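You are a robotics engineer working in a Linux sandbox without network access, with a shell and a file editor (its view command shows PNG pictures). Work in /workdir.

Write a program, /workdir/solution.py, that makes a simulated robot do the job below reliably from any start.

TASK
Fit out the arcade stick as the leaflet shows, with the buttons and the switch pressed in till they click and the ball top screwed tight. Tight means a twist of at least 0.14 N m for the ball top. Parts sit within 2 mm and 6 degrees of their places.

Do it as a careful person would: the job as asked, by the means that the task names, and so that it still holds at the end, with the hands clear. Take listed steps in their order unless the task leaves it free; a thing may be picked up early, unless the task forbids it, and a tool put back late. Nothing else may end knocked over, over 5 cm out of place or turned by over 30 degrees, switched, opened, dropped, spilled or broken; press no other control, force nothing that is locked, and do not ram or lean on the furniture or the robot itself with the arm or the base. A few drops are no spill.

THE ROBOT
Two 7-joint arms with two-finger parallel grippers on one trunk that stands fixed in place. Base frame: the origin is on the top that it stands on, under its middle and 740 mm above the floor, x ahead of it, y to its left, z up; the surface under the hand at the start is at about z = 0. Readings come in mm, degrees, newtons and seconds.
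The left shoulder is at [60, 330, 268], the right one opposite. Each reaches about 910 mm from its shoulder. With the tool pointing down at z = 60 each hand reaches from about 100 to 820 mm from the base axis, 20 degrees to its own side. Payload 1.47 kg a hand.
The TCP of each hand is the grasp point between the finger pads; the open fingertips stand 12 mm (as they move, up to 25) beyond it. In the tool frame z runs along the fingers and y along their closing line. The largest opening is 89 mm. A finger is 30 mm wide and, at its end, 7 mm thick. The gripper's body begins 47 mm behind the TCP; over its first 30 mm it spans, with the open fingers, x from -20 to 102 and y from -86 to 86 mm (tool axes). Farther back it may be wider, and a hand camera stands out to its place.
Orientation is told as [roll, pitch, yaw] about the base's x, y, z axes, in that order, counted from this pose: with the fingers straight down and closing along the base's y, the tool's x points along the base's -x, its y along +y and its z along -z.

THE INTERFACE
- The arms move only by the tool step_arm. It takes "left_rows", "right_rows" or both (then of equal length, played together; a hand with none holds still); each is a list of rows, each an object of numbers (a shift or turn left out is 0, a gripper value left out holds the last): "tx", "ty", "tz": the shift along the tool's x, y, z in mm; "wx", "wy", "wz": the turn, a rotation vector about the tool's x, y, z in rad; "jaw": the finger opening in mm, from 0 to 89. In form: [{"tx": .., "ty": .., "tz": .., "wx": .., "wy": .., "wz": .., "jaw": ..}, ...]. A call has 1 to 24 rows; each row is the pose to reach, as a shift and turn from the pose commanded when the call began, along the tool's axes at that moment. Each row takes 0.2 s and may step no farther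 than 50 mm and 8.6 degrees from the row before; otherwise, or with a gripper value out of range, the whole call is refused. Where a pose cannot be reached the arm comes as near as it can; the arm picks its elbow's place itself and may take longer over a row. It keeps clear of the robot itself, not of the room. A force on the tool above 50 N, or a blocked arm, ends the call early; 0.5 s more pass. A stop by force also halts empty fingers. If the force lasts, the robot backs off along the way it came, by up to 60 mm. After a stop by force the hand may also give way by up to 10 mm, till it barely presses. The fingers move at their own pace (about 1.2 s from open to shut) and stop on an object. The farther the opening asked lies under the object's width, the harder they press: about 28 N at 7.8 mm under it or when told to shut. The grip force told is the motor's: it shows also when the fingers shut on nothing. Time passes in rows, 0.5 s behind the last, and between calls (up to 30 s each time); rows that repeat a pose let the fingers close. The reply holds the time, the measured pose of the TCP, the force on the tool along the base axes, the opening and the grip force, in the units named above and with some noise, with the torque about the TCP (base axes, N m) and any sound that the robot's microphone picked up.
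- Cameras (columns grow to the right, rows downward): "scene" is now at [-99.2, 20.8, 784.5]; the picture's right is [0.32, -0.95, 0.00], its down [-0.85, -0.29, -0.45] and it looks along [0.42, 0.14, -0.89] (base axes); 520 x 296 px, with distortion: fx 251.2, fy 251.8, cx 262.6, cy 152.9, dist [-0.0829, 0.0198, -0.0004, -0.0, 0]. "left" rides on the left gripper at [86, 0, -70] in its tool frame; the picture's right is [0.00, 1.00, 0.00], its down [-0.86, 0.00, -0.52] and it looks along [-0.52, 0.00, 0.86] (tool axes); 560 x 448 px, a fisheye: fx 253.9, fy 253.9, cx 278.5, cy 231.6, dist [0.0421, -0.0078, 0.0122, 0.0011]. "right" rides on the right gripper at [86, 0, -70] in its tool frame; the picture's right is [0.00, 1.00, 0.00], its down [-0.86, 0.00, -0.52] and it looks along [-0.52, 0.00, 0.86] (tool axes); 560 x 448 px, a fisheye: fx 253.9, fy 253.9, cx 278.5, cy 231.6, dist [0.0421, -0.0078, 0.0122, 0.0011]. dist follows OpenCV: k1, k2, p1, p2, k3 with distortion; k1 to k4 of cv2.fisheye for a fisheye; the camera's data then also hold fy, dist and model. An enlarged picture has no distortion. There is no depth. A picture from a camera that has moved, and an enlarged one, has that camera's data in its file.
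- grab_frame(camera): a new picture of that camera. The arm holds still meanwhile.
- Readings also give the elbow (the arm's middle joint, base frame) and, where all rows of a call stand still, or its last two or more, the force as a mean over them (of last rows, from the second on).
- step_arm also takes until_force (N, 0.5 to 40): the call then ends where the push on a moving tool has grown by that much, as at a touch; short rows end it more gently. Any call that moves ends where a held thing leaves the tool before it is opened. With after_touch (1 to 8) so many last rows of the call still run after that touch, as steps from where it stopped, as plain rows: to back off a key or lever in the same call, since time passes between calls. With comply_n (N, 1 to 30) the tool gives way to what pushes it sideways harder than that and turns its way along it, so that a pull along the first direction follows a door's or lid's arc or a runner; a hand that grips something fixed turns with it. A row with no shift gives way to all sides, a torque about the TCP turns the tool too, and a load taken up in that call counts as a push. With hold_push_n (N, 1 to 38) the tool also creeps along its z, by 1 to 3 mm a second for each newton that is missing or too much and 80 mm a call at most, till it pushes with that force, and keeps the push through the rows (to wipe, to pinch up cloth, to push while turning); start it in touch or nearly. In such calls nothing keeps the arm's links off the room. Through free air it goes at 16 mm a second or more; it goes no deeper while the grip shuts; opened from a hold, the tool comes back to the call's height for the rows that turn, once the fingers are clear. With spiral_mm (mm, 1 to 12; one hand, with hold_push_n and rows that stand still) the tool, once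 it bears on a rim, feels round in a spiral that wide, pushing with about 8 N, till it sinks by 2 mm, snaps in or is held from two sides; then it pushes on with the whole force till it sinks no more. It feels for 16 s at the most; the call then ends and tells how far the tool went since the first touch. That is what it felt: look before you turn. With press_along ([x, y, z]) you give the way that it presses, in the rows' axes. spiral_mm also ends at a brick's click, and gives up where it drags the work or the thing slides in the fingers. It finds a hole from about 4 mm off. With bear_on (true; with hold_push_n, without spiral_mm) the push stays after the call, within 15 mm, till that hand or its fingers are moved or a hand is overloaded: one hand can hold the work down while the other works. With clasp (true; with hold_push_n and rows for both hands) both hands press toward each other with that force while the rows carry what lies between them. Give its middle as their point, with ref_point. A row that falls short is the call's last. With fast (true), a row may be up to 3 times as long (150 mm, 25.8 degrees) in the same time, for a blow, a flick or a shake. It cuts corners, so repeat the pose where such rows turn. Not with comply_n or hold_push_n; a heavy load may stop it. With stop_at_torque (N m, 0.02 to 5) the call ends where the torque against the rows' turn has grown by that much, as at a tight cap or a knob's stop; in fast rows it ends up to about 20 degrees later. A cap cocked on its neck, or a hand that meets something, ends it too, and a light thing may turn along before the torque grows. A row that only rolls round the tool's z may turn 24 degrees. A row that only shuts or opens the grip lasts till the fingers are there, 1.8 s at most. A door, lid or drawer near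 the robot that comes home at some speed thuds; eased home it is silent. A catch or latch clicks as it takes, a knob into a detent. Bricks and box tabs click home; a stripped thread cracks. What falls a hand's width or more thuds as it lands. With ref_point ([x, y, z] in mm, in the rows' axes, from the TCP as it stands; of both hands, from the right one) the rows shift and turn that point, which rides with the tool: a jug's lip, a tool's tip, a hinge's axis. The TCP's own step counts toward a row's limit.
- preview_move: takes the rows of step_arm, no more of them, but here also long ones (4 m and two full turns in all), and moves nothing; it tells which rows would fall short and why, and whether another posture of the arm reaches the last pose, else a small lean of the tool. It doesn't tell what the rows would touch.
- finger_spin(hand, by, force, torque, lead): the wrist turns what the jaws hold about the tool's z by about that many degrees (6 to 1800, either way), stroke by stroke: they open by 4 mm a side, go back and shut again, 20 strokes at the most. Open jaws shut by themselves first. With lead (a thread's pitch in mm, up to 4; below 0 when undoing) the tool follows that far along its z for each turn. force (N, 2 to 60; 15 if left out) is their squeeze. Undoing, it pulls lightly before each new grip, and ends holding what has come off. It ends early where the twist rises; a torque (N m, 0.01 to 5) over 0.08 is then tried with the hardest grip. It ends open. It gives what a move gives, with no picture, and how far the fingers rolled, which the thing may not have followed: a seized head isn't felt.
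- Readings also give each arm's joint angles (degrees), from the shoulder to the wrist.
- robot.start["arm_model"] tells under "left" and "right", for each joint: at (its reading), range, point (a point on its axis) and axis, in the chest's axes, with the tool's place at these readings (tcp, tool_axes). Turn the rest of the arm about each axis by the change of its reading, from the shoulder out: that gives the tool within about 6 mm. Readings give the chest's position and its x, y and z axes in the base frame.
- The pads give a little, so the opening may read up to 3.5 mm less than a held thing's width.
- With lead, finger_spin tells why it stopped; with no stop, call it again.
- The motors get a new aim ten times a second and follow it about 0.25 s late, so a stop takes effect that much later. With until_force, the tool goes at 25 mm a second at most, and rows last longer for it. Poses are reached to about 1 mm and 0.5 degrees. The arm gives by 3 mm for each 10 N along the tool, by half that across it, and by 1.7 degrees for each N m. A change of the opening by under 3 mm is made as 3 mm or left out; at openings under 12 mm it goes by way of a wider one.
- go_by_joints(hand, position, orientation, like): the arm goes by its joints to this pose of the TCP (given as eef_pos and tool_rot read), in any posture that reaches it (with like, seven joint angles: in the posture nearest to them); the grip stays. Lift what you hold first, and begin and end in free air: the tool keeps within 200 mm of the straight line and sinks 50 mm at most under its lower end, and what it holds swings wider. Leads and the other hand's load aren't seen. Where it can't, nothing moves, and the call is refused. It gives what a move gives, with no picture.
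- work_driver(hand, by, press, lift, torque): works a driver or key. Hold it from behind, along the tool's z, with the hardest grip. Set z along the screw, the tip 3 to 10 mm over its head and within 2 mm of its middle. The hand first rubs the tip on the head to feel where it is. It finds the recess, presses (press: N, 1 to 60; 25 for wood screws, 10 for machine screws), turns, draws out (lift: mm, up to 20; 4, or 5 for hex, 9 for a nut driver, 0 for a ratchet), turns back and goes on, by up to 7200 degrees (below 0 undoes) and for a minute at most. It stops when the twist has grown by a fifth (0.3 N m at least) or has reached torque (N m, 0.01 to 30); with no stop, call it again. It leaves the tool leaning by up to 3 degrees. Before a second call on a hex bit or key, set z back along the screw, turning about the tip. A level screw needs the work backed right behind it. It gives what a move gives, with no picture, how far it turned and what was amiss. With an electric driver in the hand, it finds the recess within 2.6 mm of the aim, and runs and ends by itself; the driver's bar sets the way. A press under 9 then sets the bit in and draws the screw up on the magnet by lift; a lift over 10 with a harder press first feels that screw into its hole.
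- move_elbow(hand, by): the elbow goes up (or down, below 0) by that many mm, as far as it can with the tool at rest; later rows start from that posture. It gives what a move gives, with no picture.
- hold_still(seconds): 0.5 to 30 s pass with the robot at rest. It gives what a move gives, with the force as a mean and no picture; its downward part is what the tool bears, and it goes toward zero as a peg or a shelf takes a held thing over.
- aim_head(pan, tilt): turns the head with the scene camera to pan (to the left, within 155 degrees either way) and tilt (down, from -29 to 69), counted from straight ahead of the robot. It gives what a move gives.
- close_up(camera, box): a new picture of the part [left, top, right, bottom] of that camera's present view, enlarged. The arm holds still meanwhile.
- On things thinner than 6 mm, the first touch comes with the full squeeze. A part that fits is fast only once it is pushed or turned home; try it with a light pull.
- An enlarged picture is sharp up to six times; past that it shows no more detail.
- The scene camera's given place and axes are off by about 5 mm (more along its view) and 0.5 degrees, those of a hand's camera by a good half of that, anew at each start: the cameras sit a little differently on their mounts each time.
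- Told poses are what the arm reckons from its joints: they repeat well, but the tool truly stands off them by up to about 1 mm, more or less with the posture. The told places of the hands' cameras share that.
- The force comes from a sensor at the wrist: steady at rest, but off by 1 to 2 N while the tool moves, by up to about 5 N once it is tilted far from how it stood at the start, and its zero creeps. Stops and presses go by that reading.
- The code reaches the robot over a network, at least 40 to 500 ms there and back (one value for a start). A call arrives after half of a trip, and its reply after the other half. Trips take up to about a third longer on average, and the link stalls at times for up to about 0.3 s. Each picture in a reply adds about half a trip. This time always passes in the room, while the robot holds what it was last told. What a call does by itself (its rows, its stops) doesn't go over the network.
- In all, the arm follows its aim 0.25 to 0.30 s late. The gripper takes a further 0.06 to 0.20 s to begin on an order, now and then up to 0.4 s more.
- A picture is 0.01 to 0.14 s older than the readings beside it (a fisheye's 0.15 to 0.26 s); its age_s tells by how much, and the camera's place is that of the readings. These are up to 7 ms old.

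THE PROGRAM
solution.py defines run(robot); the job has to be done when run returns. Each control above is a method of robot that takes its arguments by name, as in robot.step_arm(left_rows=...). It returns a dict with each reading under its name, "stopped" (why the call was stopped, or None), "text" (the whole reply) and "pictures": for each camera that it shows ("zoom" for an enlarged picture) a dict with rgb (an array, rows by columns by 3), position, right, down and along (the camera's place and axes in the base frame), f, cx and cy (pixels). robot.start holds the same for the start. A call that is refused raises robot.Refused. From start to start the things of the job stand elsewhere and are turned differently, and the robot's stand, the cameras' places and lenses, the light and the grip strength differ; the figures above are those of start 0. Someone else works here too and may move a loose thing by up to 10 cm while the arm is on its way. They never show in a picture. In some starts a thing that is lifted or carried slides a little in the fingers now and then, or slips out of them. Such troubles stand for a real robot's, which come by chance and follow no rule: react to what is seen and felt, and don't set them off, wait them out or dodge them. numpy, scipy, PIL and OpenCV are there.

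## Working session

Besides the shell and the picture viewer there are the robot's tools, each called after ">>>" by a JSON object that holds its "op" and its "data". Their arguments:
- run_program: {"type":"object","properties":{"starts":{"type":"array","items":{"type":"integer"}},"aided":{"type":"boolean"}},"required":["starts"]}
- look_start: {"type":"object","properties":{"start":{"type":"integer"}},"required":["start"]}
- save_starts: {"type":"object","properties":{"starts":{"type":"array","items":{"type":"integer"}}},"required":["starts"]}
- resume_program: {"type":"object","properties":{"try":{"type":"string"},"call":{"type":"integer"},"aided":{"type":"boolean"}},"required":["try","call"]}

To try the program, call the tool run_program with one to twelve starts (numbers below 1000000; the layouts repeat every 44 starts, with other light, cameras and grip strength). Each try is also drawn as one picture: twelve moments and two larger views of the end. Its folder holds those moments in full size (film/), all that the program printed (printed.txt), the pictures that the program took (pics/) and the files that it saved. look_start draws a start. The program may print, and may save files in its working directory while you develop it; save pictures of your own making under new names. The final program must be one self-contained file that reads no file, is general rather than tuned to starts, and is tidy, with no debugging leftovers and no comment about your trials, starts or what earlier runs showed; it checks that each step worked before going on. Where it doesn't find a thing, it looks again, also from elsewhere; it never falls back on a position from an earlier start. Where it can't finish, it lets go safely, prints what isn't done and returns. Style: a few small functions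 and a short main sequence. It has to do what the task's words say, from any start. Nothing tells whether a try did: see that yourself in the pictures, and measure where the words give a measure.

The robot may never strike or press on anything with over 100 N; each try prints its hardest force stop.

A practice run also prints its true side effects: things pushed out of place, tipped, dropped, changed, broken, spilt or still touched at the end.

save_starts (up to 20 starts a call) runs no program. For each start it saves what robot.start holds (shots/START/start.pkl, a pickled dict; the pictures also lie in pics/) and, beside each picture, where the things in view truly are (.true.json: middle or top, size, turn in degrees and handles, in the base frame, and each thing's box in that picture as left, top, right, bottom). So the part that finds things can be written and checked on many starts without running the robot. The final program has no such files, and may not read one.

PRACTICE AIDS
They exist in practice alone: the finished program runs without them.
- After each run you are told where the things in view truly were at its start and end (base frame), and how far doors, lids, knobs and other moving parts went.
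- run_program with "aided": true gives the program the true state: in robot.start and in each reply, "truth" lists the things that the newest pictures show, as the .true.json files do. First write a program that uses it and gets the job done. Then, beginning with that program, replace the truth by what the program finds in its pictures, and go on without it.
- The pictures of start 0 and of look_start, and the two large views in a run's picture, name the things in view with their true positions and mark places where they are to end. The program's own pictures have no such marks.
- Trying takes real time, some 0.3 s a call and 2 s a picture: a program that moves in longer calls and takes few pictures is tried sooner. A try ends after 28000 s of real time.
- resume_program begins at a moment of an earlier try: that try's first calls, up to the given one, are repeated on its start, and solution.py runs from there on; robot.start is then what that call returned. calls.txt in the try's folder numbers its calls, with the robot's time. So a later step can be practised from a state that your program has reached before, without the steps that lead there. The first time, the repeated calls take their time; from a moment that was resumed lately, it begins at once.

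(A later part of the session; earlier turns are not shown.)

```bash
cd /workdir && cat dev/src/10_view.py dev/src/15_case.py
```

```text
# ---------------------------------------------------------------- pictures

# Each colour as (log red / green, log blue / green), once the table's colour is balanced to TABLE_RGB.
TINTS = {"table": (-0.18, 0.02), "tray": (0.15, -0.29), "grey": (0.015, 0), "white": (0.025, -0.07),
         "blue": (-0.38, 0.45), "purple": (0.28, 0.3), "red": (0.8, -0.1), "orange": (0.62, -0.68),
         "yellow": (0.18, -0.85), "green": (-0.55, -0.45)}
COLOURS = [*TINTS, "black"]
TABLE_RGB = np.array([0.83, 1, 1.015])
CAMERA = (86, 0, -70)


def camera_pose(tool, picture):
    """The camera's axes as the picture tells them; its place is reckoned from the tool's, so that the two agree."""
    pose = shift(*moved(tool, CAMERA))
    pose[:3, :3] = np.transpose([picture[key] for key in ("right", "down", "along")])
    return pose


def project(lens, points):
    """Array positions (column, row) of points given in the camera's frame."""
    x, y, z = np.moveaxis(points, -1, 0)
    scale = 1 / np.maximum(z, 1e-3)
    if lens.get("model") == "fisheye":
        radius = np.hypot(x, y) + 1e-9
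        angle = np.minimum(np.arctan2(radius, z), 1.5)
        scale = angle * np.polyval([*lens["dist"][::-1], 1], angle ** 2) / radius
    return np.stack([lens["f"] * x * scale + lens["cx"], lens.get("fy", lens["f"]) * y * scale + lens["cy"]], -1) - 0.5


def sample(image, pixels):
    return cv2.remap(image, pixels.astype(np.float32), None, cv2.INTER_LINEAR)


def blur(image, sigma):
    return cv2.GaussianBlur(image.astype(np.float32), (0, 0), sigma)


def white_balance(views):
    """Gains that give the table its standard colour in these pictures."""
    rgb = np.concatenate([view.rgb.reshape(-1, 3) for view in views])
    rgb = rgb[rgb[:, 1] > 60]
    red, _, blue = ratios = (rgb / rgb[:, 1:2]).T
    return TABLE_RGB / np.median(ratios[:, (red > 0.55) & (red < 0.92) & (abs(blue - 1) < 0.25)], axis=1)


class View:
    """A picture from a hand's camera; the gripper and any further convex pieces hide what is behind them."""

    def __init__(self, hand, picture, hiding=()):
        self.hand, self.picture, self.told = hand, picture, camera_pose(hand.pose, picture)
        self.rgb = blur(picture["rgb"], 0.7)
        body = box(np.linspace(-20, 20, 5), np.linspace(-90, 90, 9), (-45, -70))
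        self.hiding = [*(moved(hand.pose, piece) for piece in [body, *fingers(hand["grip_width"])]), *hiding]

    @property
    def pose(self):
        return self.told @ self.hand.mount

    def pixels(self, points):
        return project(self.picture, moved(inv(self.pose), points))

    def scale(self, point):
        """Pixels to the mm at a point."""
        return self.picture["f"] / norm(point - self.pose[:3, 3], axis=-1)

    @cached_property
    def tints(self):
        """Each pixel's number in COLOURS, however dark it is."""
        red, green, blue = np.moveaxis(np.log(self.rgb * self.hand.gains + 8), -1, 0)
        return np.argmin([(red - green - a) ** 2 + (blue - green - b) ** 2 for a, b in TINTS.values()], axis=0)

    @cached_property
    def labels(self):
        """The same, with black for what is dark and dull."""
        dull = self.rgb.min(axis=2) > 0.6 * self.rgb.max(axis=2) - 10
        return np.where(dull & (self.light < 0.42), COLOURS.index("black"), self.tints)

    @cached_property
    def light(self):
        """Each pixel's brightness, as a share of the picture's lighter parts'."""
        value = self.rgb.max(axis=2)
        return value / np.percentile(value, 75)

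    @cached_property
    def tones(self):
        """The picture in which edges are sought: in a close-up, those in the dark count for more."""
        return self.rgb if self.picture.get("model") == "fisheye" else 20 * np.sqrt(self.rgb)

    def tinted(self, *colours):
        return np.isin(self.tints, list(map(COLOURS.index, colours)))

    @cached_property
    def in_sight(self):
        """1 where the picture shows the room, 0 where it shows what hides it or nothing."""
        sight = np.ones(self.rgb.shape[:2], np.float32)
        for piece in self.hiding:
            pixels = self.pixels(piece[moved(inv(self.pose), piece)[:, 2] > 5])
            if len(pixels):
                cv2.fillConvexPoly(sight, cv2.convexHull(np.clip(pixels, -1e4, 1e4).astype(np.int32)), 0)
        rows, columns = np.indices(sight.shape)
        sight[np.hypot(columns - self.picture["cx"], rows - self.picture["cy"]) > 1.1 * self.picture["f"]] = 0
        return cv2.erode(sight, np.ones((9, 9)), borderValue=0)

    def shows(self, pixels):
        return sample(self.in_sight, np.reshape(pixels, (1, -1, 2)))[0] > 0.5


def trace(view, mask, pixels, normals, reach):
    """Seeks, along each normal, the sharp edge where the mask ends; gives the places and which were found."""
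    steps = np.arange(-reach - 2.5, reach + 2.6, 0.25)
    places = pixels[:, None] + steps[:, None] * normals[:, None]
    rgb, inside = sample(view.tones, places), sample(mask, places)
    score = norm(rgb[:, 13:-7] - rgb[:, 7:-13], axis=2) * (1 - 0.5 * (steps[10:-10] / reach) ** 2)
    gate = (inside[:, :-20] + 0.12) * (1 - 0.75 * inside[:, 20:])
    score *= cv2.dilate(gate, np.ones((1, 9)))
    best = score.argmax(axis=1)
    within = (np.abs(places - np.divide(mask.shape[::-1], 2)) < np.divide(mask.shape[::-1], 2) - 1).all(axis=(1, 2))
    return places[np.arange(len(best)), best + 10], within & (score.max(axis=1) > 2)


def twist(values):
    return shift(*values[:3]) @ turn(*values[3:6])


def fit(thing, views, pose, spread, reaches, axes=None):
    """Moves a thing's pose till its outline lies on the edges in the views.

    spread tells how far each shift and turn (along axes) may be off; six more values free the camera's
    mount too. Gives the pose and the share of the outline that is borne out.
    """
    spread, mount = np.array(spread, float), views[0].hand.mount
    frame = np.eye(4) if axes is None else axes.copy()
    frame[:3, 3] = moved(pose, thing.middle)
    masks, values = [thing.mask(view) for view in views], np.zeros(len(spread))

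    def placed(values):
        if len(values) > 6:
            views[0].hand.mount = mount @ twist((values * spread)[6:])
        return frame @ twist(values * spread) @ inv(frame) @ pose

    def misses(values):
        at = placed(values)
        return np.concatenate([((view.pixels(moved(at, points)) - edge) * normals).sum(axis=1)
                               for view, points, normals, edge in found])

    for reach in reaches:
        found, count = [], 0
        for view, mask in zip(views, masks):
            at, scale = placed(values), view.scale(frame[:3, 3])
            points, normals = thing.outline(view, at)
            if len(points):
                edge, good = trace(view, mask, view.pixels(moved(at, points)), normals, max(reach * scale, 1.5))
                found.append((view, points[good], normals[good] / scale, edge[good]))
                count += len(points)
        if sum(len(points) for _, points, _, _ in found) < 10:
            return placed(values), 0
        for _ in range(4):
            miss = misses(values)
            slopes = np.array([misses(values + nudge) - miss for nudge in 0.01 * np.eye(len(values))]) / 0.01
            weighted = slopes * 6000 / count / (1 + (4 * miss / reach) ** 2)
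            values = values - np.linalg.solve(weighted @ slopes.T + np.eye(len(values)), weighted @ miss + values)
    return placed(values), np.sum(np.abs(misses(values)) < reaches[-1] / 2) / count


# ---------------------------------------------------------------- the case

PANEL = 55
SHAFT, SHAFT_TOP = (-12, 88), 92
SLOT, SLOT_HALF = (66, 112), (7, 10)
SMALL_HOLES = [(68, -24), (68, -62), (68, -100)]
FAR_HOLES = [(6, -2), (20, -41), (20, -80), (14, -119)]
NEAR_HOLES = [(-35, -2), (-21, -41), (-21, -80), (-27, -119)]
PLACES = [SLOT, *SMALL_HOLES, *FAR_HOLES, *NEAR_HOLES, SHAFT]


def circle(centre, radius):
    """Points round a dark disc on the panel, with their outward directions."""
    outward = lathe((1, 0), count=32)
    return np.c_[outward * radius + (*centre, PANEL), outward]


def oblong(centre, half, count=8):
    """The same for a dark oblong."""
    sides = np.array([p for s in (1, -1) for t in np.linspace(-0.8, 0.8, count) for p in ((s, t, 0), (t, s, 0))])
    return np.c_[sides * (*half, 0) + (*centre, PANEL), np.trunc(sides)]


class Case:
    """The case: its pose, and the dark openings and rim of its panel."""
    middle = (0, 0, PANEL)

    def __init__(self):
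        self.pose = None
        self.openings = {hole: circle(hole, 12.1 if hole in SMALL_HOLES else 15.1)
                         for hole in SMALL_HOLES + FAR_HOLES + NEAR_HOLES}
        self.openings.update({SLOT: oblong(SLOT, SLOT_HALF), SHAFT: circle(SHAFT, 11)})

    def covers(self, points, margin=0):
        return (np.abs(moved(inv(self.pose), points)[..., :2]) < np.add((95, 145), margin)).all(axis=-1)

    def filled(self, or_open=False):
        """The shaft's place and those that have their parts; with or_open, the open ones too."""
        return [moved(self.pose, (*place, PANEL)) for place in PLACES if or_open or place == SHAFT or place not in self.openings]

    @staticmethod
    def mask(view):
        value = view.rgb.mean(axis=2)
        return (value < 0.6 * cv2.dilate(value, np.ones((7, 7)))).astype(np.float32)

    def outline(self, view, pose):
        rim = oblong((0, 0), (91.1, 141.3), 30) * (1, 1, 1, -1, -1, 1)
        points, outward = np.hsplit(np.vstack([rim, *self.openings.values()]), 2)
        pixels = view.pixels(moved(pose, points))
        normals = view.pixels(moved(pose, points + outward)) - pixels
        along = view.pixels(moved(pose, points + np.cross(outward, (0, 0, 1)))) - pixels
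        along /= norm(along, axis=1, keepdims=True)
        normals -= along * (normals * along).sum(axis=1, keepdims=True)
        seen = view.shows(pixels)
        return points[seen], (normals / norm(normals, axis=1, keepdims=True))[seen]

    def search(self, view):
        """The pose at which the panel best matches a wide picture."""
        cell, cells = 4, np.moveaxis(np.mgrid[-100:700:4, -500:600:4, PANEL:PANEL + 1], 0, -1)[:, :, 0]
        plan = sample(blur(view.rgb.mean(axis=2), 0.7), view.pixels(cells))
        picture = np.full((360, 360), 0.4, np.float32)
        picture[89:271, 39:321] = 1
        picture[97:115, 39:321] = 0.5
        for edge in self.openings.values():
            cv2.fillConvexPoly(picture, cv2.convexHull((edge[:, 1::-1] + 180).astype(np.int32)), 0)
        matches = []
        for yaw in range(-180, 180, 5):
            turned = cv2.warpAffine(picture, cv2.getRotationMatrix2D((180, 180), yaw, 1), (360, 360), borderValue=0.4)
            template = cv2.resize(turned, None, fx=1 / cell, fy=1 / cell, interpolation=cv2.INTER_AREA)
            _, score, _, (column, row) = cv2.minMaxLoc(cv2.matchTemplate(plan, template, cv2.TM_CCOEFF_NORMED))
            matches.append((score, shift(*(cells[row, column, :2] + 178)) @ turn(z=yaw)))
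        return max(matches, key=lambda match: match[0])[1]

    def find(self, views):
        """Finds the case afresh in any of these wide pictures."""
        fits = [fit(self, [view], self.search(view), [5, 5, 3, 0.5, 0.5, 3], [8, 4, 2, 1.5]) for view in views]
        pose, share = max(fits, key=lambda result: result[1])
        if share < 0.55:
            raise Trouble("the case is not to be seen")
        self.pose = shift(*pose[:2, 3]) @ turn(z=spin_of(pose)[2])

    def follow(self, view):
        """Measures the case anew from near by; tells how far it stands from where it stood."""
        before = self.pose
        self.pose, share = fit(self, [view], before, [3, 3, 0, 0, 0, 1], [5, 3, 1.5, 1])
        if share < 0.55:
            self.find([view])
        return norm((self.pose - before)[:2, 3])
```

```bash
cd /workdir && cat dev/src/17_parts.py dev/src/20_hand.py
```

```text
# ---------------------------------------------------------------- the parts

# A shape is a stack of convex pieces, of which the trim is not of the part's colour. patch: its radius seen
# from above; waist: the height at which it is gripped; lying: the tilts at which it rests, besides upright.
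Shape = namedtuple("Shape", "name pieces trim patch waist lying")


def button(name, r):
    pieces = [lathe((r - 1.8, 0), (r, 1.8), (r, 6.8)), lathe((r, 6.8), (r, 7.8)), lathe((r, 7.8), (r, 19)),
              lathe((r + 1.8, 19), (r + 1.8, 21.2), (r + 1.2, 22)),
              lathe((r - 2.5, 22), (r - 2.5, 25.5), (r - 3.1, 26), (r / 3, 27))]
    return Shape(name, pieces, [1], r, 20.5, [85, 180])


def slab(*sections):
    """The corners of the oblongs (half depth, half width, height) of a square piece."""
    return np.vstack([box((-x, x), (-y, y), [z]) for x, y, z in sections])


LARGE, SMALL = button("large button", 14.7), button("small button", 11.7)
SWITCH = Shape("switch", [slab((6.4, 9.4, 0), (6.4, 9.4, 2.4)), slab((6.4, 9.4, 2.4), (6.4, 9.4, 13.8)),
                          slab((6.4, 9.4, 13.8), (6.4, 9.4, 15.4)), slab((8, 11, 15.4), (8, 11, 17.8)),
                          slab((4.5, 8, 17.8), (4.5, 8, 21), (3.8, 7.4, 22))], [0, 2, 3], 8, 16.6, [84, 180])
SLEEVE = Shape("sleeve", [lathe((6.25, 0), (6.25, 31))], [], 6, 24, [90])
WASHER = Shape("washer", [lathe((18.95, 0), (18.95, 2))], [], 17, 1, [])
BALL = Shape("ball", [lathe(*[(17.45 * np.sin(a), 16.6 + 17.45 * np.cos(a)) for a in np.linspace(0, 2.83, 22)])],
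             [], 15, 16.6, range(15, 181, 15))
TABLE_SPREAD = (3, 3, 1.5, 3.5, 3.5, 8)
SLIPS = [(0, 1, 2, 0, 0, 0), (0, 1, 2, 0, 6, 0), (2, 1, 2, 0, 6, 0)]


class Part:
    """A loose part and its place on the case. Its frame has z up along its axis, from the middle of its foot."""

    def __init__(self, shape, colour, place):
        self.shape, self.colour, self.place = shape, colour, place
        self.points = np.vstack(shape.pieces)
        self.middle = np.array([0, 0, shape.waist if shape is BALL else self.points[:, 2].max() / 2])
        self.yaws = range(0, 360, 90 if shape is SWITCH else 15)
        self.last_seen, self.bad_grips, self.offered_by = None, [], None

    def __str__(self):
        return f"the {self.colour} {self.shape.name}"

    def mask(self, view):
        """Where a view shows the part's colour; glare is bridged, thin dark lines are left out."""
        mask = view.tinted(self.colour, *["purple"] * (self.colour in ("blue", "red")))
        if self.colour == "white":
            _, green, blue = np.moveaxis(view.rgb * view.hand.gains + 8, -1, 0)
            mask = (mask | view.tinted("tray") & (blue / green > 0.7 + 0.14 * view.light)) & (view.light > 0.2)
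        if self.colour == "black":
            glare = self.shape is WASHER and (view.tinted("grey") * view.in_sight).mean() < 0.3
            mask = view.light < np.where(view.tinted("grey", "white"), 2 if glare else 0.5, 0.33)
        if self.shape is not SWITCH:
            mask = grown(grown(opened(mask, 2), 20), -20)
        if self.shape.trim:
            value = view.rgb.max(axis=2)
            mask &= value > 0.8 * cv2.morphologyEx(value, cv2.MORPH_CLOSE, disc(12))
        return blur(mask, 1)

    def paint(self, view, pose):
        """A picture of the pieces' numbers (-1 for none), and their outlines as points and as pixels."""
        image, hulls = np.full(view.rgb.shape[:2], -1, np.int16), {}
        level = moved(inv(pose), view.pose[:3, 3])[2]
        gaps = [max(piece[:, 2].min() - level, level - piece[:, 2].max()) for piece in self.shape.pieces]
        for number in np.argsort(gaps)[::-1]:
            pixels = np.clip(view.pixels(moved(pose, self.shape.pieces[number])), -1e4, 1e4)
            order = cv2.convexHull(np.float32(pixels), returnPoints=False).ravel()
            cv2.fillConvexPoly(image, np.int32(pixels[order] * 16), int(number), shift=4)
            hulls[number] = self.shape.pieces[number][[*order, order[0]]], pixels[[*order, order[0]]]
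        return image, hulls

    def coloured(self, numbers):
        return (numbers >= 0) & ~np.isin(numbers, self.shape.trim)

    def outline(self, view, pose):
        """Points along the border of the part's colour, and their outward directions in the picture."""
        image, hulls = self.paint(view, pose)
        found = []
        for number, (corners, pixels) in hulls.items():
            sides = np.diff(pixels, axis=0)
            lengths = norm(sides, axis=1) + 1e-9
            index = np.interp(np.arange(0, lengths.sum(), 5), np.r_[0, np.cumsum(lengths)], np.arange(len(pixels)))
            side = index.astype(int)
            points = corners[side] + np.diff(corners, axis=0)[side] * (index - side)[:, None]
            normals = (sides[:, ::-1] * (1, -1) / lengths[:, None])[side]
            pixels = view.pixels(moved(pose, points))
            inner, outer = cv2.remap(image, np.float32([pixels - 1.5 * normals, pixels + 2 * normals]), None, cv2.INTER_NEAREST)
            border = (inner == number) & (self.coloured(inner) != self.coloured(outer)) & view.shows(pixels)
            found.append(np.c_[points, normals * (-1 if number in self.shape.trim else 1)][border])
        return np.hsplit(np.vstack(found), [3])

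    def match(self, view, mask, pose):
        """Slides the part, at its height, onto the patch of its colour: (score, pose)."""
        inner, patch = (cv2.resize(np.float32(image), None, fx=0.25, fy=0.25, interpolation=cv2.INTER_AREA)
                        for image in (self.coloured(self.paint(view, pose)[0]), mask * view.in_sight))
        kernel = 1.6 * inner - 0.6 * cv2.dilate(inner, disc(30 if self.shape is SWITCH else 8))
        scores = cv2.matchTemplate(np.pad(patch, 45), kernel / (inner.sum() + 1), cv2.TM_CCORR)
        _, score, _, best = cv2.minMaxLoc(scores)
        centre, *aside = view.pixels(moved(pose, self.middle) + [(0, 0, 0), (1, 0, 0), (0, 1, 0)])
        return score, shift(*np.linalg.solve(np.transpose(aside - centre), 4 * np.subtract(best, 45))) @ pose

    def refine(self, views, pose, spread=TABLE_SPREAD, axes=None):
        spread = np.multiply(spread, [1, 1, 1, *[self.shape is not BALL] * 3])
        fitted, share = fit(self, views, pose, spread, [2, 1.5, 1, 0.6], axes)
        unseen_roll = 0 if self.shape is SWITCH else spin_of(inv(pose) @ fitted)[2]
        return fitted @ turn(z=-unseen_roll), share

    def merit(self, pose, share):
        """A fit's share, less something for an unlikely way to rest."""
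        odd = min(abs(tilt_of(pose) - tilt) for tilt in [0, *self.shape.lying])
        return share - min(odd, 15) / 100 - 0.03 * (tilt_of(pose) > 135 and self.shape is not BALL)

    def recognise(self, view, near):
        """The part's pose in a close-up of a place, whichever way up it lies, and that pose's merit."""
        square = self.shape is SWITCH
        cocked = [25, 55] if near[2] > PANEL - 5 and self.shape is not WASHER else []
        ways = [turn(z=yaw) @ turn(y=tilt) @ turn(z=roll)
                for tilt in ([0] if self.shape is BALL else [0, *cocked, *self.shape.lying])
                for yaw in range(0, 360 if tilt % 180 else 180 if square else 1, 15)
                for roll in ((0, 90) if square and tilt % 180 else (0,))]
        mask, guesses = self.mask(view), []
        for way in ways:
            foot = (*moved(way, self.middle)[:2], moved(way, self.points)[:, 2].min())
            guesses.append(self.match(view, mask, shift(*near - foot) @ way))
        guesses = guesses[:1] + sorted(guesses[1:-1], key=lambda guess: -guess[0])[:6] + guesses[1:][-1:]
        fits = [(*self.refine([view], pose), score) for score, pose in guesses if score > 0.3]
        fits = [(pose, self.merit(pose, share), score) for pose, share, score in fits]
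        return max(fits, key=lambda entry: entry[1] + entry[2] / 2, default=(None, 0))[:2]

    def confirm(self, first, second, pose):
        """Betters the pose seen in a first view with a second one."""
        def at_crossing(other):
            middles = np.array([moved(pose, self.middle), moved(other, self.middle)])
            rays = middles - [first.pose[:3, 3], second.pose[:3, 3]]
            across = np.array([1.003 * np.eye(3) - np.outer(ray, ray) / (ray @ ray) for ray in rays])
            return shift(*np.linalg.solve(across.sum(axis=0), np.einsum("nij,nj->i", across, middles)) - middles[1]) @ other

        slid = self.match(second, self.mask(second), pose)[1]
        again, share = max((self.refine([second], guess) for guess in (pose, slid, at_crossing(slid))), key=lambda result: result[1])
        if share < 0.5 or again[:3, 2] @ pose[:3, 2] < 0.97:
            raise Trouble("it is not as it first seemed")
        both, joint_share = self.refine([first, second], at_crossing(again))
        return both if joint_share > 0.7 * share else again

    def squared(self, pose):
        """The pose without a lean that is too slight to be sure of; a round part's with its y level."""
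        if tilt_of(pose) < 5:
            way = turn(z=np.degrees(np.arctan2(pose[1, 0], pose[0, 0])))
        else:
            way = shift(*-pose[:3, 3]) @ pose if self.shape is SWITCH else standing((0, 0, 0), pose[:3, 2])
        return shift(*moved(pose, self.middle)) @ way @ shift(*-self.middle)

    def with_bore(self, view, pose):
        """A ball's pose, turned as the dark bore in a view tells; the very same pose if it shows no bore."""
        if self.shape is not BALL:
            return pose
        centre = moved(pose, self.middle)
        toward = standing((0, 0, 0), view.pose[:3, 3] - centre)
        x, y = np.mgrid[-1.5:1.5:0.02, -1.5:1.5:0.02]
        angle = np.hypot(x, y)
        directions = moved(toward, np.dstack([x * np.sinc(angle / np.pi), y * np.sinc(angle / np.pi), np.cos(angle)]))
        pixels = view.pixels(centre + 17.1 * directions).astype(np.float32)
        red, shown = sample(view.rgb[..., 0], pixels), (angle < 1.3) & (sample(view.in_sight, pixels) > 0.5)
        darkness = 1 - red / (cv2.morphologyEx(red, cv2.MORPH_CLOSE, disc(36)) + 1)
        _, numbers, stats, _ = cv2.connectedComponentsWithStats(np.uint8(opened((darkness > 0.3) & shown, 8)))
        if len(stats) < 2 or stats[1:, 4].max() < 120:
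            return pose
        bore = directions[numbers == 1 + stats[1:, 4].argmax()].mean(axis=0)
        return standing(centre, -bore) @ shift(*-self.middle)


# ---------------------------------------------------------------- the hands

PARKED = np.array([80, 0, -168, 80, 0, 100, 0])
OPEN = 70


def fingertip(opening):
    """How far the fingertips stand beyond the TCP."""
    return np.interp(opening, [0, 13, 27, 50, 70, 89], [24.3, 25.2, 25.2, 22.9, 18.7, 12.3])


def prism(xs, *sections, spacing=8):
    """Points that fill a piece of the gripper: between xs, through sections (least y, greatest y, z)."""
    def spread(a, b):
        return np.linspace(a, b, int(np.abs(np.subtract(b, a)).max() / spacing) + 2)
    return np.vstack([box(spread(*xs), spread(low, high), [z])
                      for first, second in zip(sections, sections[1:]) for low, high, z in spread(first, second)])


def fingers(opening):
    """The pads and the brackets of the fingers, as convex pieces in the tool's frame."""
    tip, half = fingertip(opening), opening / 2
    pad = prism((-15, 15), (half, half + 7, tip), (half, half + 14, tip - 38))
    bracket = prism((-15, 15), (half, half + 14, tip - 38), (half, half + 38, tip - 56), (half, half + 42, -77))
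    return [piece * (1, side, 1) for piece in (pad, bracket) for side in (1, -1)]


HOUSING = np.vstack([prism((-20, 20), (-55, 55, -47), (-55, 55, -77), spacing=12),
                     prism((-40, 40), (-55, 55, -77), (-45, 45, -150), (-45, 45, -290), spacing=20),
                     prism((-62, -40), (-25, 25, -90), (-25, 25, -130), spacing=20),
                     prism((66, 104), (-18, 18, -47), (-18, 18, -95), spacing=12)])


@lru_cache
def gripper(opening):
    return np.vstack([HOUSING, *fingers(opening)])


class Hand:
    """One arm with its gripper and its camera."""

    def __init__(self, robot, name):
        self.robot, self.name, self.reading = robot, name, robot.start
        self.arm = robot.start["arm_model"][name]
        self.side = 1 if name == "left" else -1
        self.shoulder = np.add(self.arm["point"][0], robot.start["chest position"])
        self.lens = robot.start["pictures"][name]
        self.eye = inv(self.pose) @ camera_pose(self.pose, self.lens)
        self.mount, self.gains = np.eye(4), None
        self.part, self.hold, self.clicked = None, None, False

    def __getitem__(self, key):
        return self.reading[f"{self.name}_{key}"]

    @property
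    def pose(self):
        pose = shift(*self["eef_pos"])
        pose[:3, :3] = Rotation.from_euler("xyz", self["tool_rot"], degrees=True).as_matrix()
        return pose @ DOWN

    @property
    def parked(self):
        return abs(self["joint angles"][0] + self["joint angles"][2] - PARKED[0] - PARKED[2]) < 10 and self.pose[2, 3] > 400

    @property
    def load(self):
        """The held part's points in the tool's frame."""
        return moved(inv(self.hold), self.part.points) if self.part else np.empty((0, 3))

    def forward(self, joints):
        """The tool's pose, and the joints' points and axes, at these joint angles."""
        frame, points, axes = shift(*self.robot.start["chest position"]), [], []
        for axis, point, angle in zip(self.arm["axis"], self.arm["point"], np.subtract(joints, self.arm["at"])):
            points.append(moved(frame, point))
            axes.append(frame[:3, :3] @ axis)
            link = np.eye(4)
            link[:3, :3] = cv2.Rodrigues(np.multiply(axis, np.radians(angle)))[0]
            link[:3, 3] = point - link[:3, :3] @ point
            frame = frame @ link
        tool = shift(*self.arm["tcp"])
        tool[:3, :3] = np.transpose(self.arm["tool_axes"])
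        return frame @ tool, np.array(points), np.array(axes)

    def solve(self, pose):
        """Joint angles for a pose, elbow up and well inside the joints' ranges, or None."""
        x, y, _ = moved(pose, (0, 0, -200)) - self.shoulder
        joints = np.array([-self.side * np.degrees(np.arctan2(y, x)), 10, 0, 70, 0, 60, 0])
        low, high = np.transpose(self.arm["range"])
        for count in range(30):
            tool, points, axes = self.forward(joints)
            twist = spin_of(pose @ inv(tool))
            error = np.r_[pose[:3, 3] - tool[:3, 3], 200 * np.radians(twist)]
            if norm(error) < 0.2:
                room = np.minimum(joints - low, high - joints)
                return joints if (room > [15, 10, 0, 6, 40, 10, 20]).all() and joints[3] > 15 else None
            slopes = np.vstack([np.cross(axes, tool[:3, 3] - points).T, 200 * axes.T]) * [1, 1, 0, 1, 1, 1, 1]
            change = np.degrees(slopes.T @ np.linalg.solve(slopes @ slopes.T + 25 * np.eye(6), error))
            joints += change * min(1, 25 / np.abs(change[:6]).max()) if count else np.eye(7)[6] * (twist @ axes[6])
            joints[6] = (joints[6] + 180) % 360 - 180
        return None

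    def strain(self, pose):
        """A cost for how awkward a pose is: the wrist is best at middle reach and on its own side, the camera outward."""
        x, y = out = (moved(pose, (0, 0, -290)) - self.shoulder)[:2]
        across = max(0, -self.side * np.degrees(np.arctan2(y, x)) - 60)
        return abs(norm(out) - 420) / 6 + 6 * across - 10 * pose[:2, 0] @ out / norm(out) + 25 * self.parked

    def forearm(self, joints):
        """Points along the underside of the forearm."""
        elbow, wrist = self.forward(joints)[1][[3, 5]]
        return (np.linspace(elbow, wrist, 8)[:, None] + box((-40, 40), (-40, 40), [-55])).reshape(-1, 3)

    def note(self, reply):
        """Takes in the reply to a move; gives why it was stopped, if it was."""
        self.reading = reply
        self.clicked |= "snap" in str(reply.get("heard"))
        if self.part and "left the tool" in str(reply["stopped"]):
            raise Trouble("it slipped out of the fingers")
        return reply["stopped"]

    def step(self, rows, **options):
        return self.note(self.robot.step_arm(**{f"{self.name}_rows": rows}, **options))

    def rows_to(self, pose, stride=45):
        """Rows along the straight line to a pose."""
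        way = inv(self.pose) @ pose
        length, angle = norm(way[:3, 3]), norm(spin_of(way))
        count = int(max(length / stride, angle / 8)) + 1
        shares = np.arange(1, count + 1) / count
        whole = np.r_[way[:3, 3], np.radians(spin_of(way))]
        return [dict(zip(("tx", "ty", "tz", "wx", "wy", "wz"), (whole * share).tolist())) for share in shares]

    def move(self, pose, stride=45, **options):
        """Goes straight to a pose; tells whether it got there."""
        rows = self.rows_to(pose, stride)
        if self.step(rows[:24], **options):
            return False
        return self.move(pose, stride, **options) if len(rows) > 24 else norm((self.pose - pose)[:3, 3]) < 3

    def swing(self, joints, pose=None):
        """Goes by the joints to a posture, or to a pose that lies near it."""
        start = np.array(self["joint angles"])
        stops = np.linspace(start, joints, int(abs((joints - start)[[0, 2]].sum()) / 55) + 2)[1:]
        for stop in stops:
            aim = pose if pose is not None and np.allclose(stop, joints) else self.forward(stop)[0]
            angles = Rotation.from_matrix((aim @ DOWN)[:3, :3]).as_euler("xyz", degrees=True)
            try:
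                reply = self.robot.go_by_joints(hand=self.name, position=aim[:3, 3].tolist(),
                                                orientation=angles.tolist(), like=stop.tolist())
            except self.robot.Refused as refusal:
                raise NoWay(str(refusal))
            if self.note(reply):
                raise Trouble(reply["stopped"])

    def go(self, pose):
        """Swings to a pose in free air."""
        joints = self.solve(pose)
        if joints is None:
            raise NoWay("out of reach")
        self.swing(joints, pose)

    def jaw(self, opening):
        if abs(opening - self["grip_width"]) > 2:
            self.step([{"jaw": float(opening)}] * 2)

    def outward(self, bearing, radius, height):
        """A pose round the shoulder, the tool down and the camera outward; the bearing counts toward the middle."""
        return shift(*self.shoulder[:2]) @ turn(z=-self.side * bearing) @ shift(radius, 0, height) @ turn(z=180) @ DOWN

    def look(self, point=None, radius=0, hiding=()):
        """A picture: all that the camera sees, or a close-up round a point."""
        self.reading = self.robot.hold_still(seconds=0.5)
        if point is None:
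            picture = self.robot.grab_frame(camera=self.name)["pictures"][self.name]
            return View(self, picture, [moved(self.pose, self.load)])
        eye = self.pose @ self.eye @ self.mount
        centre = project(self.lens, moved(inv(eye), [point]))[0]
        half = max(40, self.lens["f"] * radius / norm(point - eye[:3, 3]))
        corners = np.clip([centre - half, centre + half], 0, self.lens["rgb"].shape[1::-1])
        reply = self.robot.close_up(camera=self.name, box=corners.astype(int).ravel().tolist())
        return View(self, reply["pictures"]["zoom"], hiding)
```

```bash
cd /workdir && cat dev/src/30_bench.py dev/src/40_route.py
```

```text
# ---------------------------------------------------------------- the bench

CELL, CORNER = 2, np.array([-160, -760])
CELLS = np.moveaxis(np.mgrid[CORNER[0]:800:CELL, CORNER[1]:800:CELL, 0:1], 0, -1)[:, :, 0].astype(np.float32)
MARGINS = (4, 10, 22)
THING = 38


def disc(radius):
    return cv2.getStructuringElement(cv2.MORPH_ELLIPSE, (2 * round(radius / CELL) + 1,) * 2)


def within(point, radius):
    """The cells that lie this near a point."""
    return norm(CELLS[..., :2] - point[:2], axis=2) < radius


def grown(mask, radius):
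    return (cv2.dilate if radius > 0 else cv2.erode)(np.uint8(mask), disc(abs(radius))) > 0


def opened(mask, radius):
    """The mask without its patches that are narrower than a disc."""
    return grown(grown(mask, -radius), radius)


class Bench:
    """A plan of the table made from several wide pictures: each cell's colour and how high things stand on it."""

    def __init__(self, views, case, hands):
        self.case, on_case = case, case.covers(CELLS)
        self.cells = CELLS + np.multiply.outer(11 + PANEL * on_case, (0, 0, 1))
        votes = sum(self.poll(view) for view in views)
        self.shares = dict(zip(COLOURS, votes / (votes.sum(axis=0) + 0.2)))
        taken = (self.shares["table"] + 0.5 * self.shares["tray"] < 0.22) & ~case.covers(CELLS, 6)
        self.large = opened(grown(grown(taken, 4), -4), 32)
        coloured = sum(self.shares[colour] for colour in COLOURS[4:]) > 0.4
        self.things = (opened(taken, 4) & ~grown(self.large, 14) | grown(self.large, -12)
                       | grown(opened(coloured & ~case.covers(CELLS, 14), 2), 2))
        tray = opened(self.shares["tray"] > self.shares["table"], 6)
        rims = grown(tray, 2) & ~grown(tray, -2) | self.large
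        self.fixed = np.max([4 * tray, 8 * rims, self.tall_things()], axis=0)
        mast = 150 * within((0, 0), 52) + 450 * (CELLS[..., 0] < 0) * (abs(CELLS[..., 1]) < 35)
        self.robot = np.float32(mast + sum(260 * within(hand.shoulder, 60) for hand in hands))
        self.update()

    def tall_things(self):
        """The heights of the leaflets that lean behind the case, and of the wall."""
        x = CELLS[..., 0]
        leaflets = self.large & (x > self.case.pose[0, 3] + 150)
        depth = x - np.maximum.accumulate(np.where(leaflets, CORNER[0], x))
        wall = x > x[opened(self.shares["table"] > 0.5, 20)].max()
        return np.maximum(leaflets * np.minimum(2.8 * depth + 11, 275), 1000 * wall)

    def update(self):
        """Works the heights out anew."""
        room = np.float32(np.max([self.fixed, THING * self.things, PANEL * self.case.covers(CELLS)], axis=0))
        for place in self.case.filled():
            room[within(place, 17)] = PANEL + 8
        room[within(moved(self.case.pose, (*SHAFT, 0)), 8)] = SHAFT_TOP
        self.heights = np.maximum(room, self.robot)
        self.swollen = np.array([cv2.dilate(room, disc(4)), *(cv2.dilate(self.heights, disc(margin)) for margin in MARGINS)])

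    def poll(self, view):
        """What one picture says of each cell's colour, weighted by how squarely it looks at it."""
        rays = view.pose[:3, 3] - self.cells
        hidden = self.case.covers(self.cells + rays * (PANEL - self.cells[..., 2:]) / rays[..., 2:])
        pixels = view.pixels(self.cells).astype(np.float32)
        weight = sample(view.in_sight, pixels) * np.clip(2.5 * rays[..., 2] / norm(rays, axis=2) - 1, 0, 1)
        weight[hidden & (self.cells[..., 2] < PANEL)] = 0
        labels = cv2.remap(np.uint8(view.labels), pixels, None, cv2.INTER_NEAREST)
        return np.equal.outer(range(len(COLOURS)), labels) * np.float32(weight)

    def spots(self, colour, radius):
        """Places where a patch of about this colour and radius lies, the likeliest first."""
        def patches(share):
            inner, ring = disc(radius), disc(radius + 14) - np.pad(disc(radius + 6), 4)
            return cv2.filter2D(share, -1, inner / inner.sum()) - cv2.filter2D(share, -1, ring / ring.sum())

        score, on_panel = patches(self.shares[colour]), self.case.covers(CELLS, -8)
        doubtful = grown(self.large, -6) | (self.fixed > 20)
        if colour == "black":
            score = np.where(on_panel, score, patches(np.maximum(self.shares[colour], self.case.covers(CELLS))))
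            doubtful |= self.case.covers(CELLS, 16) & ~self.case.covers(CELLS, -14)
        peaks = (score == cv2.dilate(score, disc(radius + 4))) & (score > 0.15) & ~grown(self.robot > 0, 10)
        score += np.where(doubtful, -0.6, on_panel * np.minimum(2 * score - 0.3, 0.6))
        score -= np.maximum(norm(CELLS[..., :2] - self.case.pose[:2, 3], axis=2) - 420, 0) / 400
        spots = []
        for spot in self.cells[peaks][np.argsort(-score[peaks])] - (0, 0, 9):
            if all(norm(other - spot) > 14 for other in spots + self.case.filled(or_open=colour == "black")):
                spots.append(spot)
        return spots

    def forget(self, point, radius):
        """Takes a part off the plan."""
        self.things = opened(self.things & ~within(point, radius + 19), 2)
        for share in self.shares.values():
            share[within(point, radius + 8)] = 0
        self.update()

    def block(self, point):
        """Notes a thing that the pictures did not show."""
        self.things |= within(point, 30)
        self.update()

    def intrusion(self, points):
        """How deep the points reach into the room's things; then into these or the robot, for each of the MARGINS."""
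        rows, columns = np.clip((points[:, :2] - CORNER) / CELL + 0.5, 0, np.subtract(CELLS.shape[:2], 1)).astype(int).T
        return np.maximum(self.swollen[:, rows, columns] - points[:, 2], 0).max(axis=1)


# ---------------------------------------------------------------- finding the way

FREE_AIR = 155


def raised(pose, height=FREE_AIR):
    return shift(z=max(0, height - pose[2, 3])) @ pose


def crowding(bench, points):
    """A cost for how near these points come to things; infinite where they would hit."""
    depths = bench.intrusion(points)[1:]
    return np.inf if depths[0] > 7 else 30 * depths[0] + np.dot(depths[1:] > 4, (25, 10))


def blindness(bench, tool, point):
    """A cost for what stands between the hand's camera and a point."""
    ray = moved(tool, CAMERA) - point
    return min(5 * bench.intrusion(point + np.outer(np.linspace(30, 130, 20), ray / norm(ray)) - (0, 0, 10))[1], 200)


def reaches(hand, bench, pose):
    """Whether the arm can take this pose, and come down to it from free air."""
    joints = hand.solve(pose)
    return joints is not None and not bench.intrusion(hand.forearm(joints))[0] and hand.solve(raised(pose)) is not None


def leg_is_clear(hand, bench, start, end):
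    cloud = np.vstack([gripper(round(hand["grip_width"])), hand.load])
    for joints in np.linspace(start, end, int(np.abs(np.subtract(end, start)).max() / 4) + 2)[1:-1]:
        if bench.intrusion(np.vstack([moved(hand.forward(joints)[0], cloud) - (0, 0, 8), hand.forearm(joints)]))[0]:
            return False
    return True


def rise(hand, height=FREE_AIR):
    for _ in range(2):
        if hand.pose[2, 3] < height - 5:
            hand.move(raised(hand.pose, height))


def travel(hand, bench, goal=None):
    """Lifts the tool and takes it by the lowest clear way to above the goal; with no goal, parks the arm."""
    def above(pose, height):
        out = pose[:2, 3] - hand.shoulder[:2]
        inward = out * (np.clip(norm(out), 300, 800 - 0.6 * height) / norm(out) - 1)
        return hand.solve(shift(*inward) @ raised(pose, height))

    rise(hand)
    start, goal = hand.pose, None if goal is None else raised(goal)
    ends = [[start]] if goal is None else [[goal], [start], [start, goal]]
    detours = ([above(pose, height) for pose in poses] for height in (230, 360) for poses in ends)
    for route in itertools.chain([[]], detours, [[hand.solve(hand.outward(20, 350, 400))]]):
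        stops = [hand["joint angles"], *route, PARKED if goal is None else hand.solve(goal)]
        if all(stop is not None for stop in stops) and all(leg_is_clear(hand, bench, *leg) for leg in zip(stops, stops[1:])):
            try:
                for joints in route:
                    hand.swing(joints)
                return hand.swing(stops[-1], goal)
            except NoWay:
                continue
    raise NoWay("there is no clear way")


class Job:
    """The hands, and what they have seen of the case and the bench."""

    def __init__(self, robot):
        self.hands = [Hand(robot, "right"), Hand(robot, "left")]
        self.case, self.bench, self.looks = Case(), None, []

    def other(self, hand):
        return self.hands[hand is self.hands[0]]

    def park(self, hand):
        if not hand.parked:
            travel(hand, self.bench) if self.bench else hand.swing(PARKED)

    def bring(self, hand, goal):
        """Takes a hand to above a goal, with the other one out of its way."""
        self.park(self.other(hand))
        travel(hand, self.bench, goal)

    def first_reached(self, choices):
        """Brings a hand to above the cheapest of the choices (cost, hand, pose, ...) that it can get to."""
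        choices = sorted((choice for choice in choices if choice[0] < np.inf), key=lambda choice: choice[0])
        for choice in itertools.islice((choice for choice in choices if reaches(choice[1], self.bench, choice[2])), 8):
            try:
                self.bring(*choice[1:3])
                return choice[1:]
            except NoWay:
                continue
        raise NoWay("no hand gets there")
```

```bash
cd /workdir && cat dev/src/50_find.py dev/src/60_move.py
```

```text
# ---------------------------------------------------------------- looking for things

SURVEY = [(-45, 400), (-5, 430), (25, 400), (45, 560), (55, 380), (80, 300)]


def calibrate(hand, case):
    """Finds how the hand's camera truly sits, from pictures of the panel all round."""
    out = moved(case.pose, (-20, -50, 0))[:2] - hand.shoulder[:2]
    above = hand.outward(-hand.side * np.degrees(np.arctan2(out[1], out[0])), np.clip(norm(out), 300, 600), 340)
    hand.go(above)
    views = []
    for yaw in (-135, -45, 45, 135):
        hand.go(shift(z=-150) @ above @ turn(z=yaw))
        views.append(hand.look())
    hand.go(above)
    case.find(views)
    case.pose, _ = fit(case, views, case.pose, [5, 5, 0, 0, 0, 2, 3, 3, 4, 0.4, 0.4, 0.4], [10, 5, 2, 1])


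def survey(job):
    """Looks the whole table over with both hands, and draws up its plan."""
    views = []
    for hand in job.hands:
        job.park(job.other(hand))
        if job.bench:
            job.bring(hand, hand.outward(*SURVEY[0], 340))
        for bearing, radius in SURVEY:
            hand.go(hand.outward(bearing, radius, 340))
            views.append(hand.look())
        if hand.gains is None:
            hand.gains = white_balance(views[-len(SURVEY):])
            job.case.find(views)
            calibrate(hand, job.case)
    if job.bench:
        job.case.find(views)
    job.bench = Bench(views, job.case, job.hands)


def alike(rays, ray):
    """A cost for looking along a ray from much the same side as before."""
    return sum(100 * max(0, old[:2] @ ray[:2] / norm(old[:2]) / norm(ray[:2])) ** 2 for old in rays)


def viewpoints(job, point):
    """Poses from which a hand sees a point aslant and from a new side, as (cost, hand, pose)."""
    seen_from = [ray for spot, ray in job.looks if norm(spot - point) < 25]
    for yaw, back, height in itertools.product(range(0, 360, 30), (20, 70, 120), (FREE_AIR, 230, 320)):
        pose = shift(*point[:2]) @ turn(z=yaw) @ shift(-back, 0, max(height, point[2] + 130)) @ DOWN
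        cost = crowding(job.bench, moved(pose, gripper(OPEN))) + blindness(job.bench, pose, point)
        cost += height / 2 + abs(back - 70) / 2 + alike(seen_from, moved(pose, CAMERA) - point)
        for hand in job.hands:
            yield cost + hand.strain(pose), hand, pose


def hiding(case, part, spot):
    """What to leave out of a close-up of a spot: the panel if it lies beside the case, else what is fitted in the part's colour."""
    if spot[2] < PANEL - 5:
        return [moved(case.pose, box(np.linspace(-95, 95, 20), np.linspace(-145, 145, 30), [PANEL]))]
    return [moved(case.pose, (*place, PANEL)) + (lathe((11, 0)) if place == SHAFT else lathe((16, 0), (12, 8)))
            for _, colour, place in LEAFLET if colour == part.colour and (place == SHAFT or place not in case.openings)]


def inspect(job, part, spot, least_merit):
    """A close-up of a spot and the part's pose in it, from more sides where in doubt; None if it is not there."""
    rivals = [Part(shape, colour, None) for shape, colour, _ in LEAFLET if colour == part.colour and shape is not part.shape]
    for count in range(3):
        hand, _ = job.first_reached(viewpoints(job, spot))
        hand.jaw(OPEN)
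        view = hand.look(spot + (0, 0, 12), 40, hiding(job.case, part, spot))
        job.looks.append((spot, view.pose[:3, 3] - spot))
        pose, merit = part.recognise(view, spot + (0, 0, 10 * (part.shape is WASHER)))
        if merit < 0.4 or rivals and rivals[0].recognise(view, spot)[1] > max(merit, 0.7):
            return None
        if merit > least_merit - 0.04 * count:
            return view, pose
        spot = np.r_[moved(pose, part.middle)[:2], spot[2]]
    return None


def find(job, part):
    """Looks where the part was last seen or else at the likely spots, then over the whole table anew."""
    for again, least_merit in enumerate((0.75, 0.72, 0.65)):
        if again:
            survey(job)
        spots = job.bench.spots(part.colour, part.shape.patch)[:5] if part.last_seen is None else [part.last_seen]
        for spot in spots:
            try:
                found = inspect(job, part, spot, least_merit)
            except NoWay:
                continue
            if found:
                part.last_seen = np.r_[moved(found[1], part.middle)[:2], spot[2]]
                job.bench.forget(part.last_seen, part.shape.patch)
                return found
        part.last_seen = None
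    raise Lost("it is nowhere to be seen")


# ---------------------------------------------------------------- picking up and setting down
# A hold is the tool's pose in the part's frame.

SLANTS = [0, *(side * slant for slant in (15, 30, 35, 45, 60, 75, 90, 105, 125, 150) for side in (1, -1)), 180]
SPARE = 12


def width_of(part, hold):
    return np.ptp(part.points @ hold[:3, 1])


def clearance(part, hold, way):
    """How far the gripper stays above the part's lowest point, with the part turned this way."""
    cloud = gripper(round(width_of(part, hold)))
    return moved(way @ hold, cloud)[:, 2].min() - moved(way, part.points)[:, 2].min()


def resting_ways(part, hold):
    """The ways in which the part can be set down from a hold, the most upright first."""
    yaw = -np.degrees(np.arctan2(hold[1, 2], hold[0, 2]))
    ways = (turn(y=tilt) @ turn(z=90 * round(yaw / 90) if part.shape is SWITCH else yaw) for tilt in [0, *part.shape.lying])
    return (way for way in ways if clearance(part, hold, way) > 1 or part.shape is WASHER)


def is_in_line(part, hold):
    """Whether the part can go to its place from this hold."""
    return tilt_of(hold) > {"ball": 176, "washer": 120}.get(part.shape.name, 166)


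def holds(part):
    """The ways to hold a part, as (cost, hold); it costs most to have to set it down again."""
    pad_points = [(0, 6), (4, 5)] if part.shape is BALL else [(0, 3.5), (6, 3.5), (9, 2.6), (11.5, 3)]
    pad_points += [(5.5, -0.5)] * (part.shape is SWITCH)
    spins = [turn(z=yaw) for yaw in part.yaws]
    for slant, (aside, inset) in itertools.product(SLANTS, {(side * x, z) for x, z in pad_points for side in (1, -1)}):
        hold = shift(z=part.shape.waist) @ turn(y=slant) @ DOWN
        hold = hold @ shift(aside, 0, inset - fingertip(width_of(part, hold)))
        way = next(resting_ways(part, hold), None)
        if way is not None and (inset > 0 or slant != 0):
            cost = 400 * (slant != 0) + 5 * tilt_of(way) + abs(aside) * (30 if part.shape is BALL and not slant else 4)
            yield from ((cost, spin @ hold) for spin in spins)
    if part.shape.lying and part.shape is not BALL:
        for spin, roll, aside in itertools.product(range(0, 360, 15), (90, -90), (0, 7, -7)):
            endwise = shift(*part.middle) @ turn(z=spin) @ turn(y=90) @ DOWN @ turn(z=roll)
            yield 950 + 4 * abs(aside), endwise @ shift(aside, 0, 3 - fingertip(27))


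def holds_as_it_lies(part, pose):
    """Those of the holds that the surface under the part allows. Off its post, only a pad's corner reaches the washer."""
    if part.shape is WASHER:
        slant, aside = (0, 0) if 8 < pose[2, 3] < 25 or pose[2, 3] > PANEL + 15 else (38, 12)
        hold = shift(z=1) @ turn(y=slant) @ DOWN @ shift(aside, 0, 3.5 - fingertip(38))
        return [(0, turn(z=yaw) @ hold) for yaw in part.yaws]
    return [(cost + 180 - tilt_of(pose @ hold), hold) for cost, hold in holds(part)
            if tilt_of(pose @ hold) > 117 and abs((pose @ hold)[2, 1]) < 0.4 and clearance(part, hold, pose) > 1]


def grips(job, part, pose):
    """The ways to take a part as it lies, as (cost, hand, the tool's pose, the part's pose)."""
    place = moved(job.case.pose, (*part.place, 0))
    for pose in [pose, pose @ shift(z=31) @ turn(y=180)] if part.shape is SLEEVE else [pose]:
        for cost, hold in holds_as_it_lies(part, pose):
            tool = pose @ hold
            cost += crowding(job.bench, moved(tool, gripper(round(width_of(part, hold)) + SPARE)))
            cost += blindness(job.bench, shift(z=45) @ tool, moved(pose, part.middle)) / 2
            cost += alike([job.looks[-1][1]], tool[:3, 0]) / 4
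            cost += sum(150 for bad in part.bad_grips if norm(moved(bad, PROBE) - moved(tool, PROBE), axis=1).max() < 25)
            for hand in job.hands:
                far = not 200 < norm((place - hand.shoulder)[:2]) < 680
                yield cost + hand.strain(tool) + 400 * (far and is_in_line(part, hold)), hand, tool, pose


PROBE = np.array([(40, 0, 20), (-40, 0, 20), (0, 0, -40)])


def grips_load(hand):
    return abs(hand["grip_width"] + 1 - width_of(hand.part, hand.hold)) < 4


def check_grip(hand):
    if not grips_load(hand):
        raise Trouble("it is not in the fingers")


def pick_up(job, part):
    """Finds the part, takes it and lifts it; gives the hand that holds it."""
    first, pose = find(job, part)
    hand, tool, pose = job.first_reached(grips(job, part, part.squared(part.with_bore(first, pose))))
    hold = inv(pose) @ tool
    width = width_of(part, hold)
    part.bad_grips.append(tool)
    hand.jaw(width + SPARE)
    if not hand.move(shift(z=45) @ tool, until_force=10):
        raise Trouble("the hand does not get there")
    second = hand.look(moved(pose, part.middle), 40, hiding(job.case, part, part.last_seen))
    seen = part.confirm(first, second, pose) if second.shows(second.pixels(moved(pose, part.middle))).all() else pose
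    if tilt_of(seen) < 5:
        seen = part.squared(seen)
    hand.move(shift(z=20) @ seen @ hold, until_force=8)
    if part.shape is WASHER:
        hand.move(shift(z=3) @ seen @ hold, until_force=6)
        if not hand.move(seen @ hold, stride=0.7, until_force=2):
            hand.move(shift(z=1.6) @ hand.pose)
    else:
        hand.move(seen @ hold, until_force=6)
    if norm((hand.pose - seen @ hold)[:3, 3]) > (8 if part.shape is WASHER else 3):
        raise Trouble("the fingers do not get round it")
    hand.jaw(max(width - SPARE, 0))
    hand.part, hand.hold = part, inv(part.with_bore(second, seen)) @ hand.pose
    hand.hold = hand.hold @ shift(y=(hand.load[:, 1].min() + hand.load[:, 1].max()) / 2)
    check_grip(hand)
    rise(hand)
    check_grip(hand)
    part.bad_grips.pop()
    return hand


def look_at_load(hand):
    """Measures how the part has slid or turned in the fingers, taking the simplest change that fits."""
    check_grip(hand)
    part, expected = hand.part, hand.pose @ inv(hand.hold)
    view = hand.look(moved(expected, part.middle), 32)
    fits = [part.refine([view], shift(z=-slide) @ expected, spread, hand.pose) for spread in SLIPS for slide in (0, 3, 6)]
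    best = max(share for _, share in fits)
    if best > 0.4:
        hand.hold = inv(next(pose for pose, share in fits if share > 0.72 * best)) @ hand.pose


def show_ball(job, hand):
    """Holds the ball out for the other hand's camera, to see which way its bore points."""
    def facing(arm, aside, height):
        return shift(330, arm.side * aside, height) @ turn(z=90 * arm.side) @ turn(y=85) @ DOWN

    ball, looker = hand.part, job.other(hand)
    job.bring(hand, facing(hand, 60, 380))
    travel(looker, job.bench, facing(looker, 90, 330))
    looker.jaw(OPEN)
    check_grip(hand)
    expected = hand.pose @ inv(hand.hold)
    view = looker.look(moved(expected, ball.middle), 36)
    pose, _ = ball.refine([view], ball.match(view, ball.mask(view), expected)[1])
    turned = ball.with_bore(view, pose)
    if turned is pose:
        raise Trouble("its bore is not to be seen")
    if turned[:3, 2] @ pose[:3, 2] < np.cos(np.radians(5)):
        hand.hold = inv(turned) @ pose @ hand.hold


def let_go(hand):
    hand.jaw(width_of(hand.part, hand.hold) + SPARE)
    hand.part = None


def free_spots(job, part, way):
    """Level places with room round them, as (cost, point)."""
    room = CELL * cv2.distanceTransform(np.uint8(job.bench.heights == 0), cv2.DIST_L2, 3)
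    for spot, free in zip(CELLS[::12, ::12].reshape(-1, 3), room[::12, ::12].ravel()):
        if free > 30 and spot[0] > 130 and abs(spot[1]) < 480:
            yield 2 * max(0, 70 - free), spot
    if part.shape is SWITCH or tilt_of(way) < 5 and part.colour != "white" and part.shape.name not in ("ball", "washer"):
        yield from ((100, spot) for spot in moved(job.case.pose, [(-55, 45, PANEL), (50, 50, PANEL)]))


def landings(job, hand):
    """The ways to set the held part down, as (cost, hand, the tool's pose, the part's pose, the next grip)."""
    part = hand.part
    place = moved(job.case.pose, (*part.place, 0))
    fitter = min(job.hands, key=lambda hand: abs(norm((place - hand.shoulder)[:2]) - 420))
    cloud = gripper(round(width_of(part, hand.hold)) + SPARE)
    for way in itertools.islice(resting_ways(part, hand.hold), 2):
        way = shift(*-moved(way, part.middle)[:2], -moved(way, part.points)[:, 2].min()) @ way
        _, next_hold = min(holds_as_it_lies(part, way), key=lambda entry: entry[0] + 30 * (way @ entry[1])[2, 0] ** 3)
        for base, spot in free_spots(job, part, way):
            distances = [norm((spot - arm.shoulder)[:2]) for arm in (hand, fitter)]
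            if min(distances) < 230 or max(distances) > 660:
                continue
            for yaw in range(0, 360, 30):
                pose = shift(*spot) @ turn(z=yaw) @ way
                tool, retake = pose @ hand.hold, pose @ next_hold
                cost = base + 5 * tilt_of(way) + crowding(job.bench, moved(tool, cloud)) + hand.strain(tool)
                if tilt_of(way) > 10:
                    cost += min(2 * crowding(job.bench, moved(retake, cloud)), 500)
                yield cost + fitter.strain(retake), hand, tool, pose, retake


def best_landings(job, hand):
    """The cheapest landings, of those from which the part can be taken again."""
    choices = sorted(landings(job, hand), key=lambda choice: choice[0])
    sound = (choice[:4] for choice in choices[:1500]
             if any(reaches(arm, job.bench, choice[4]) for arm in job.hands) and reaches(hand, job.bench, choice[2]))
    return itertools.islice(sound, 8)


def set_down(job, hand):
    """Puts the held part on a free spot, as upright as the hold allows."""
    part = hand.part
    part.offered_by = None
    for _ in range(3):
        _, tool, pose = job.first_reached(best_landings(job, hand))
        check_grip(hand)
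        if hand.move(shift(z=6) @ tool, until_force=5):
            hand.move(shift(z=-8) @ tool, stride=1, until_force=2.5)
        if hand.pose[2, 3] < tool[2, 3] + 10:
            let_go(hand)
            part.last_seen = np.r_[moved(pose, part.middle)[:2], moved(pose, part.points)[:, 2].min()]
            return rise(hand)
        job.bench.block(pose[:3, 3])
    raise Trouble("there is no room to set it down")
```

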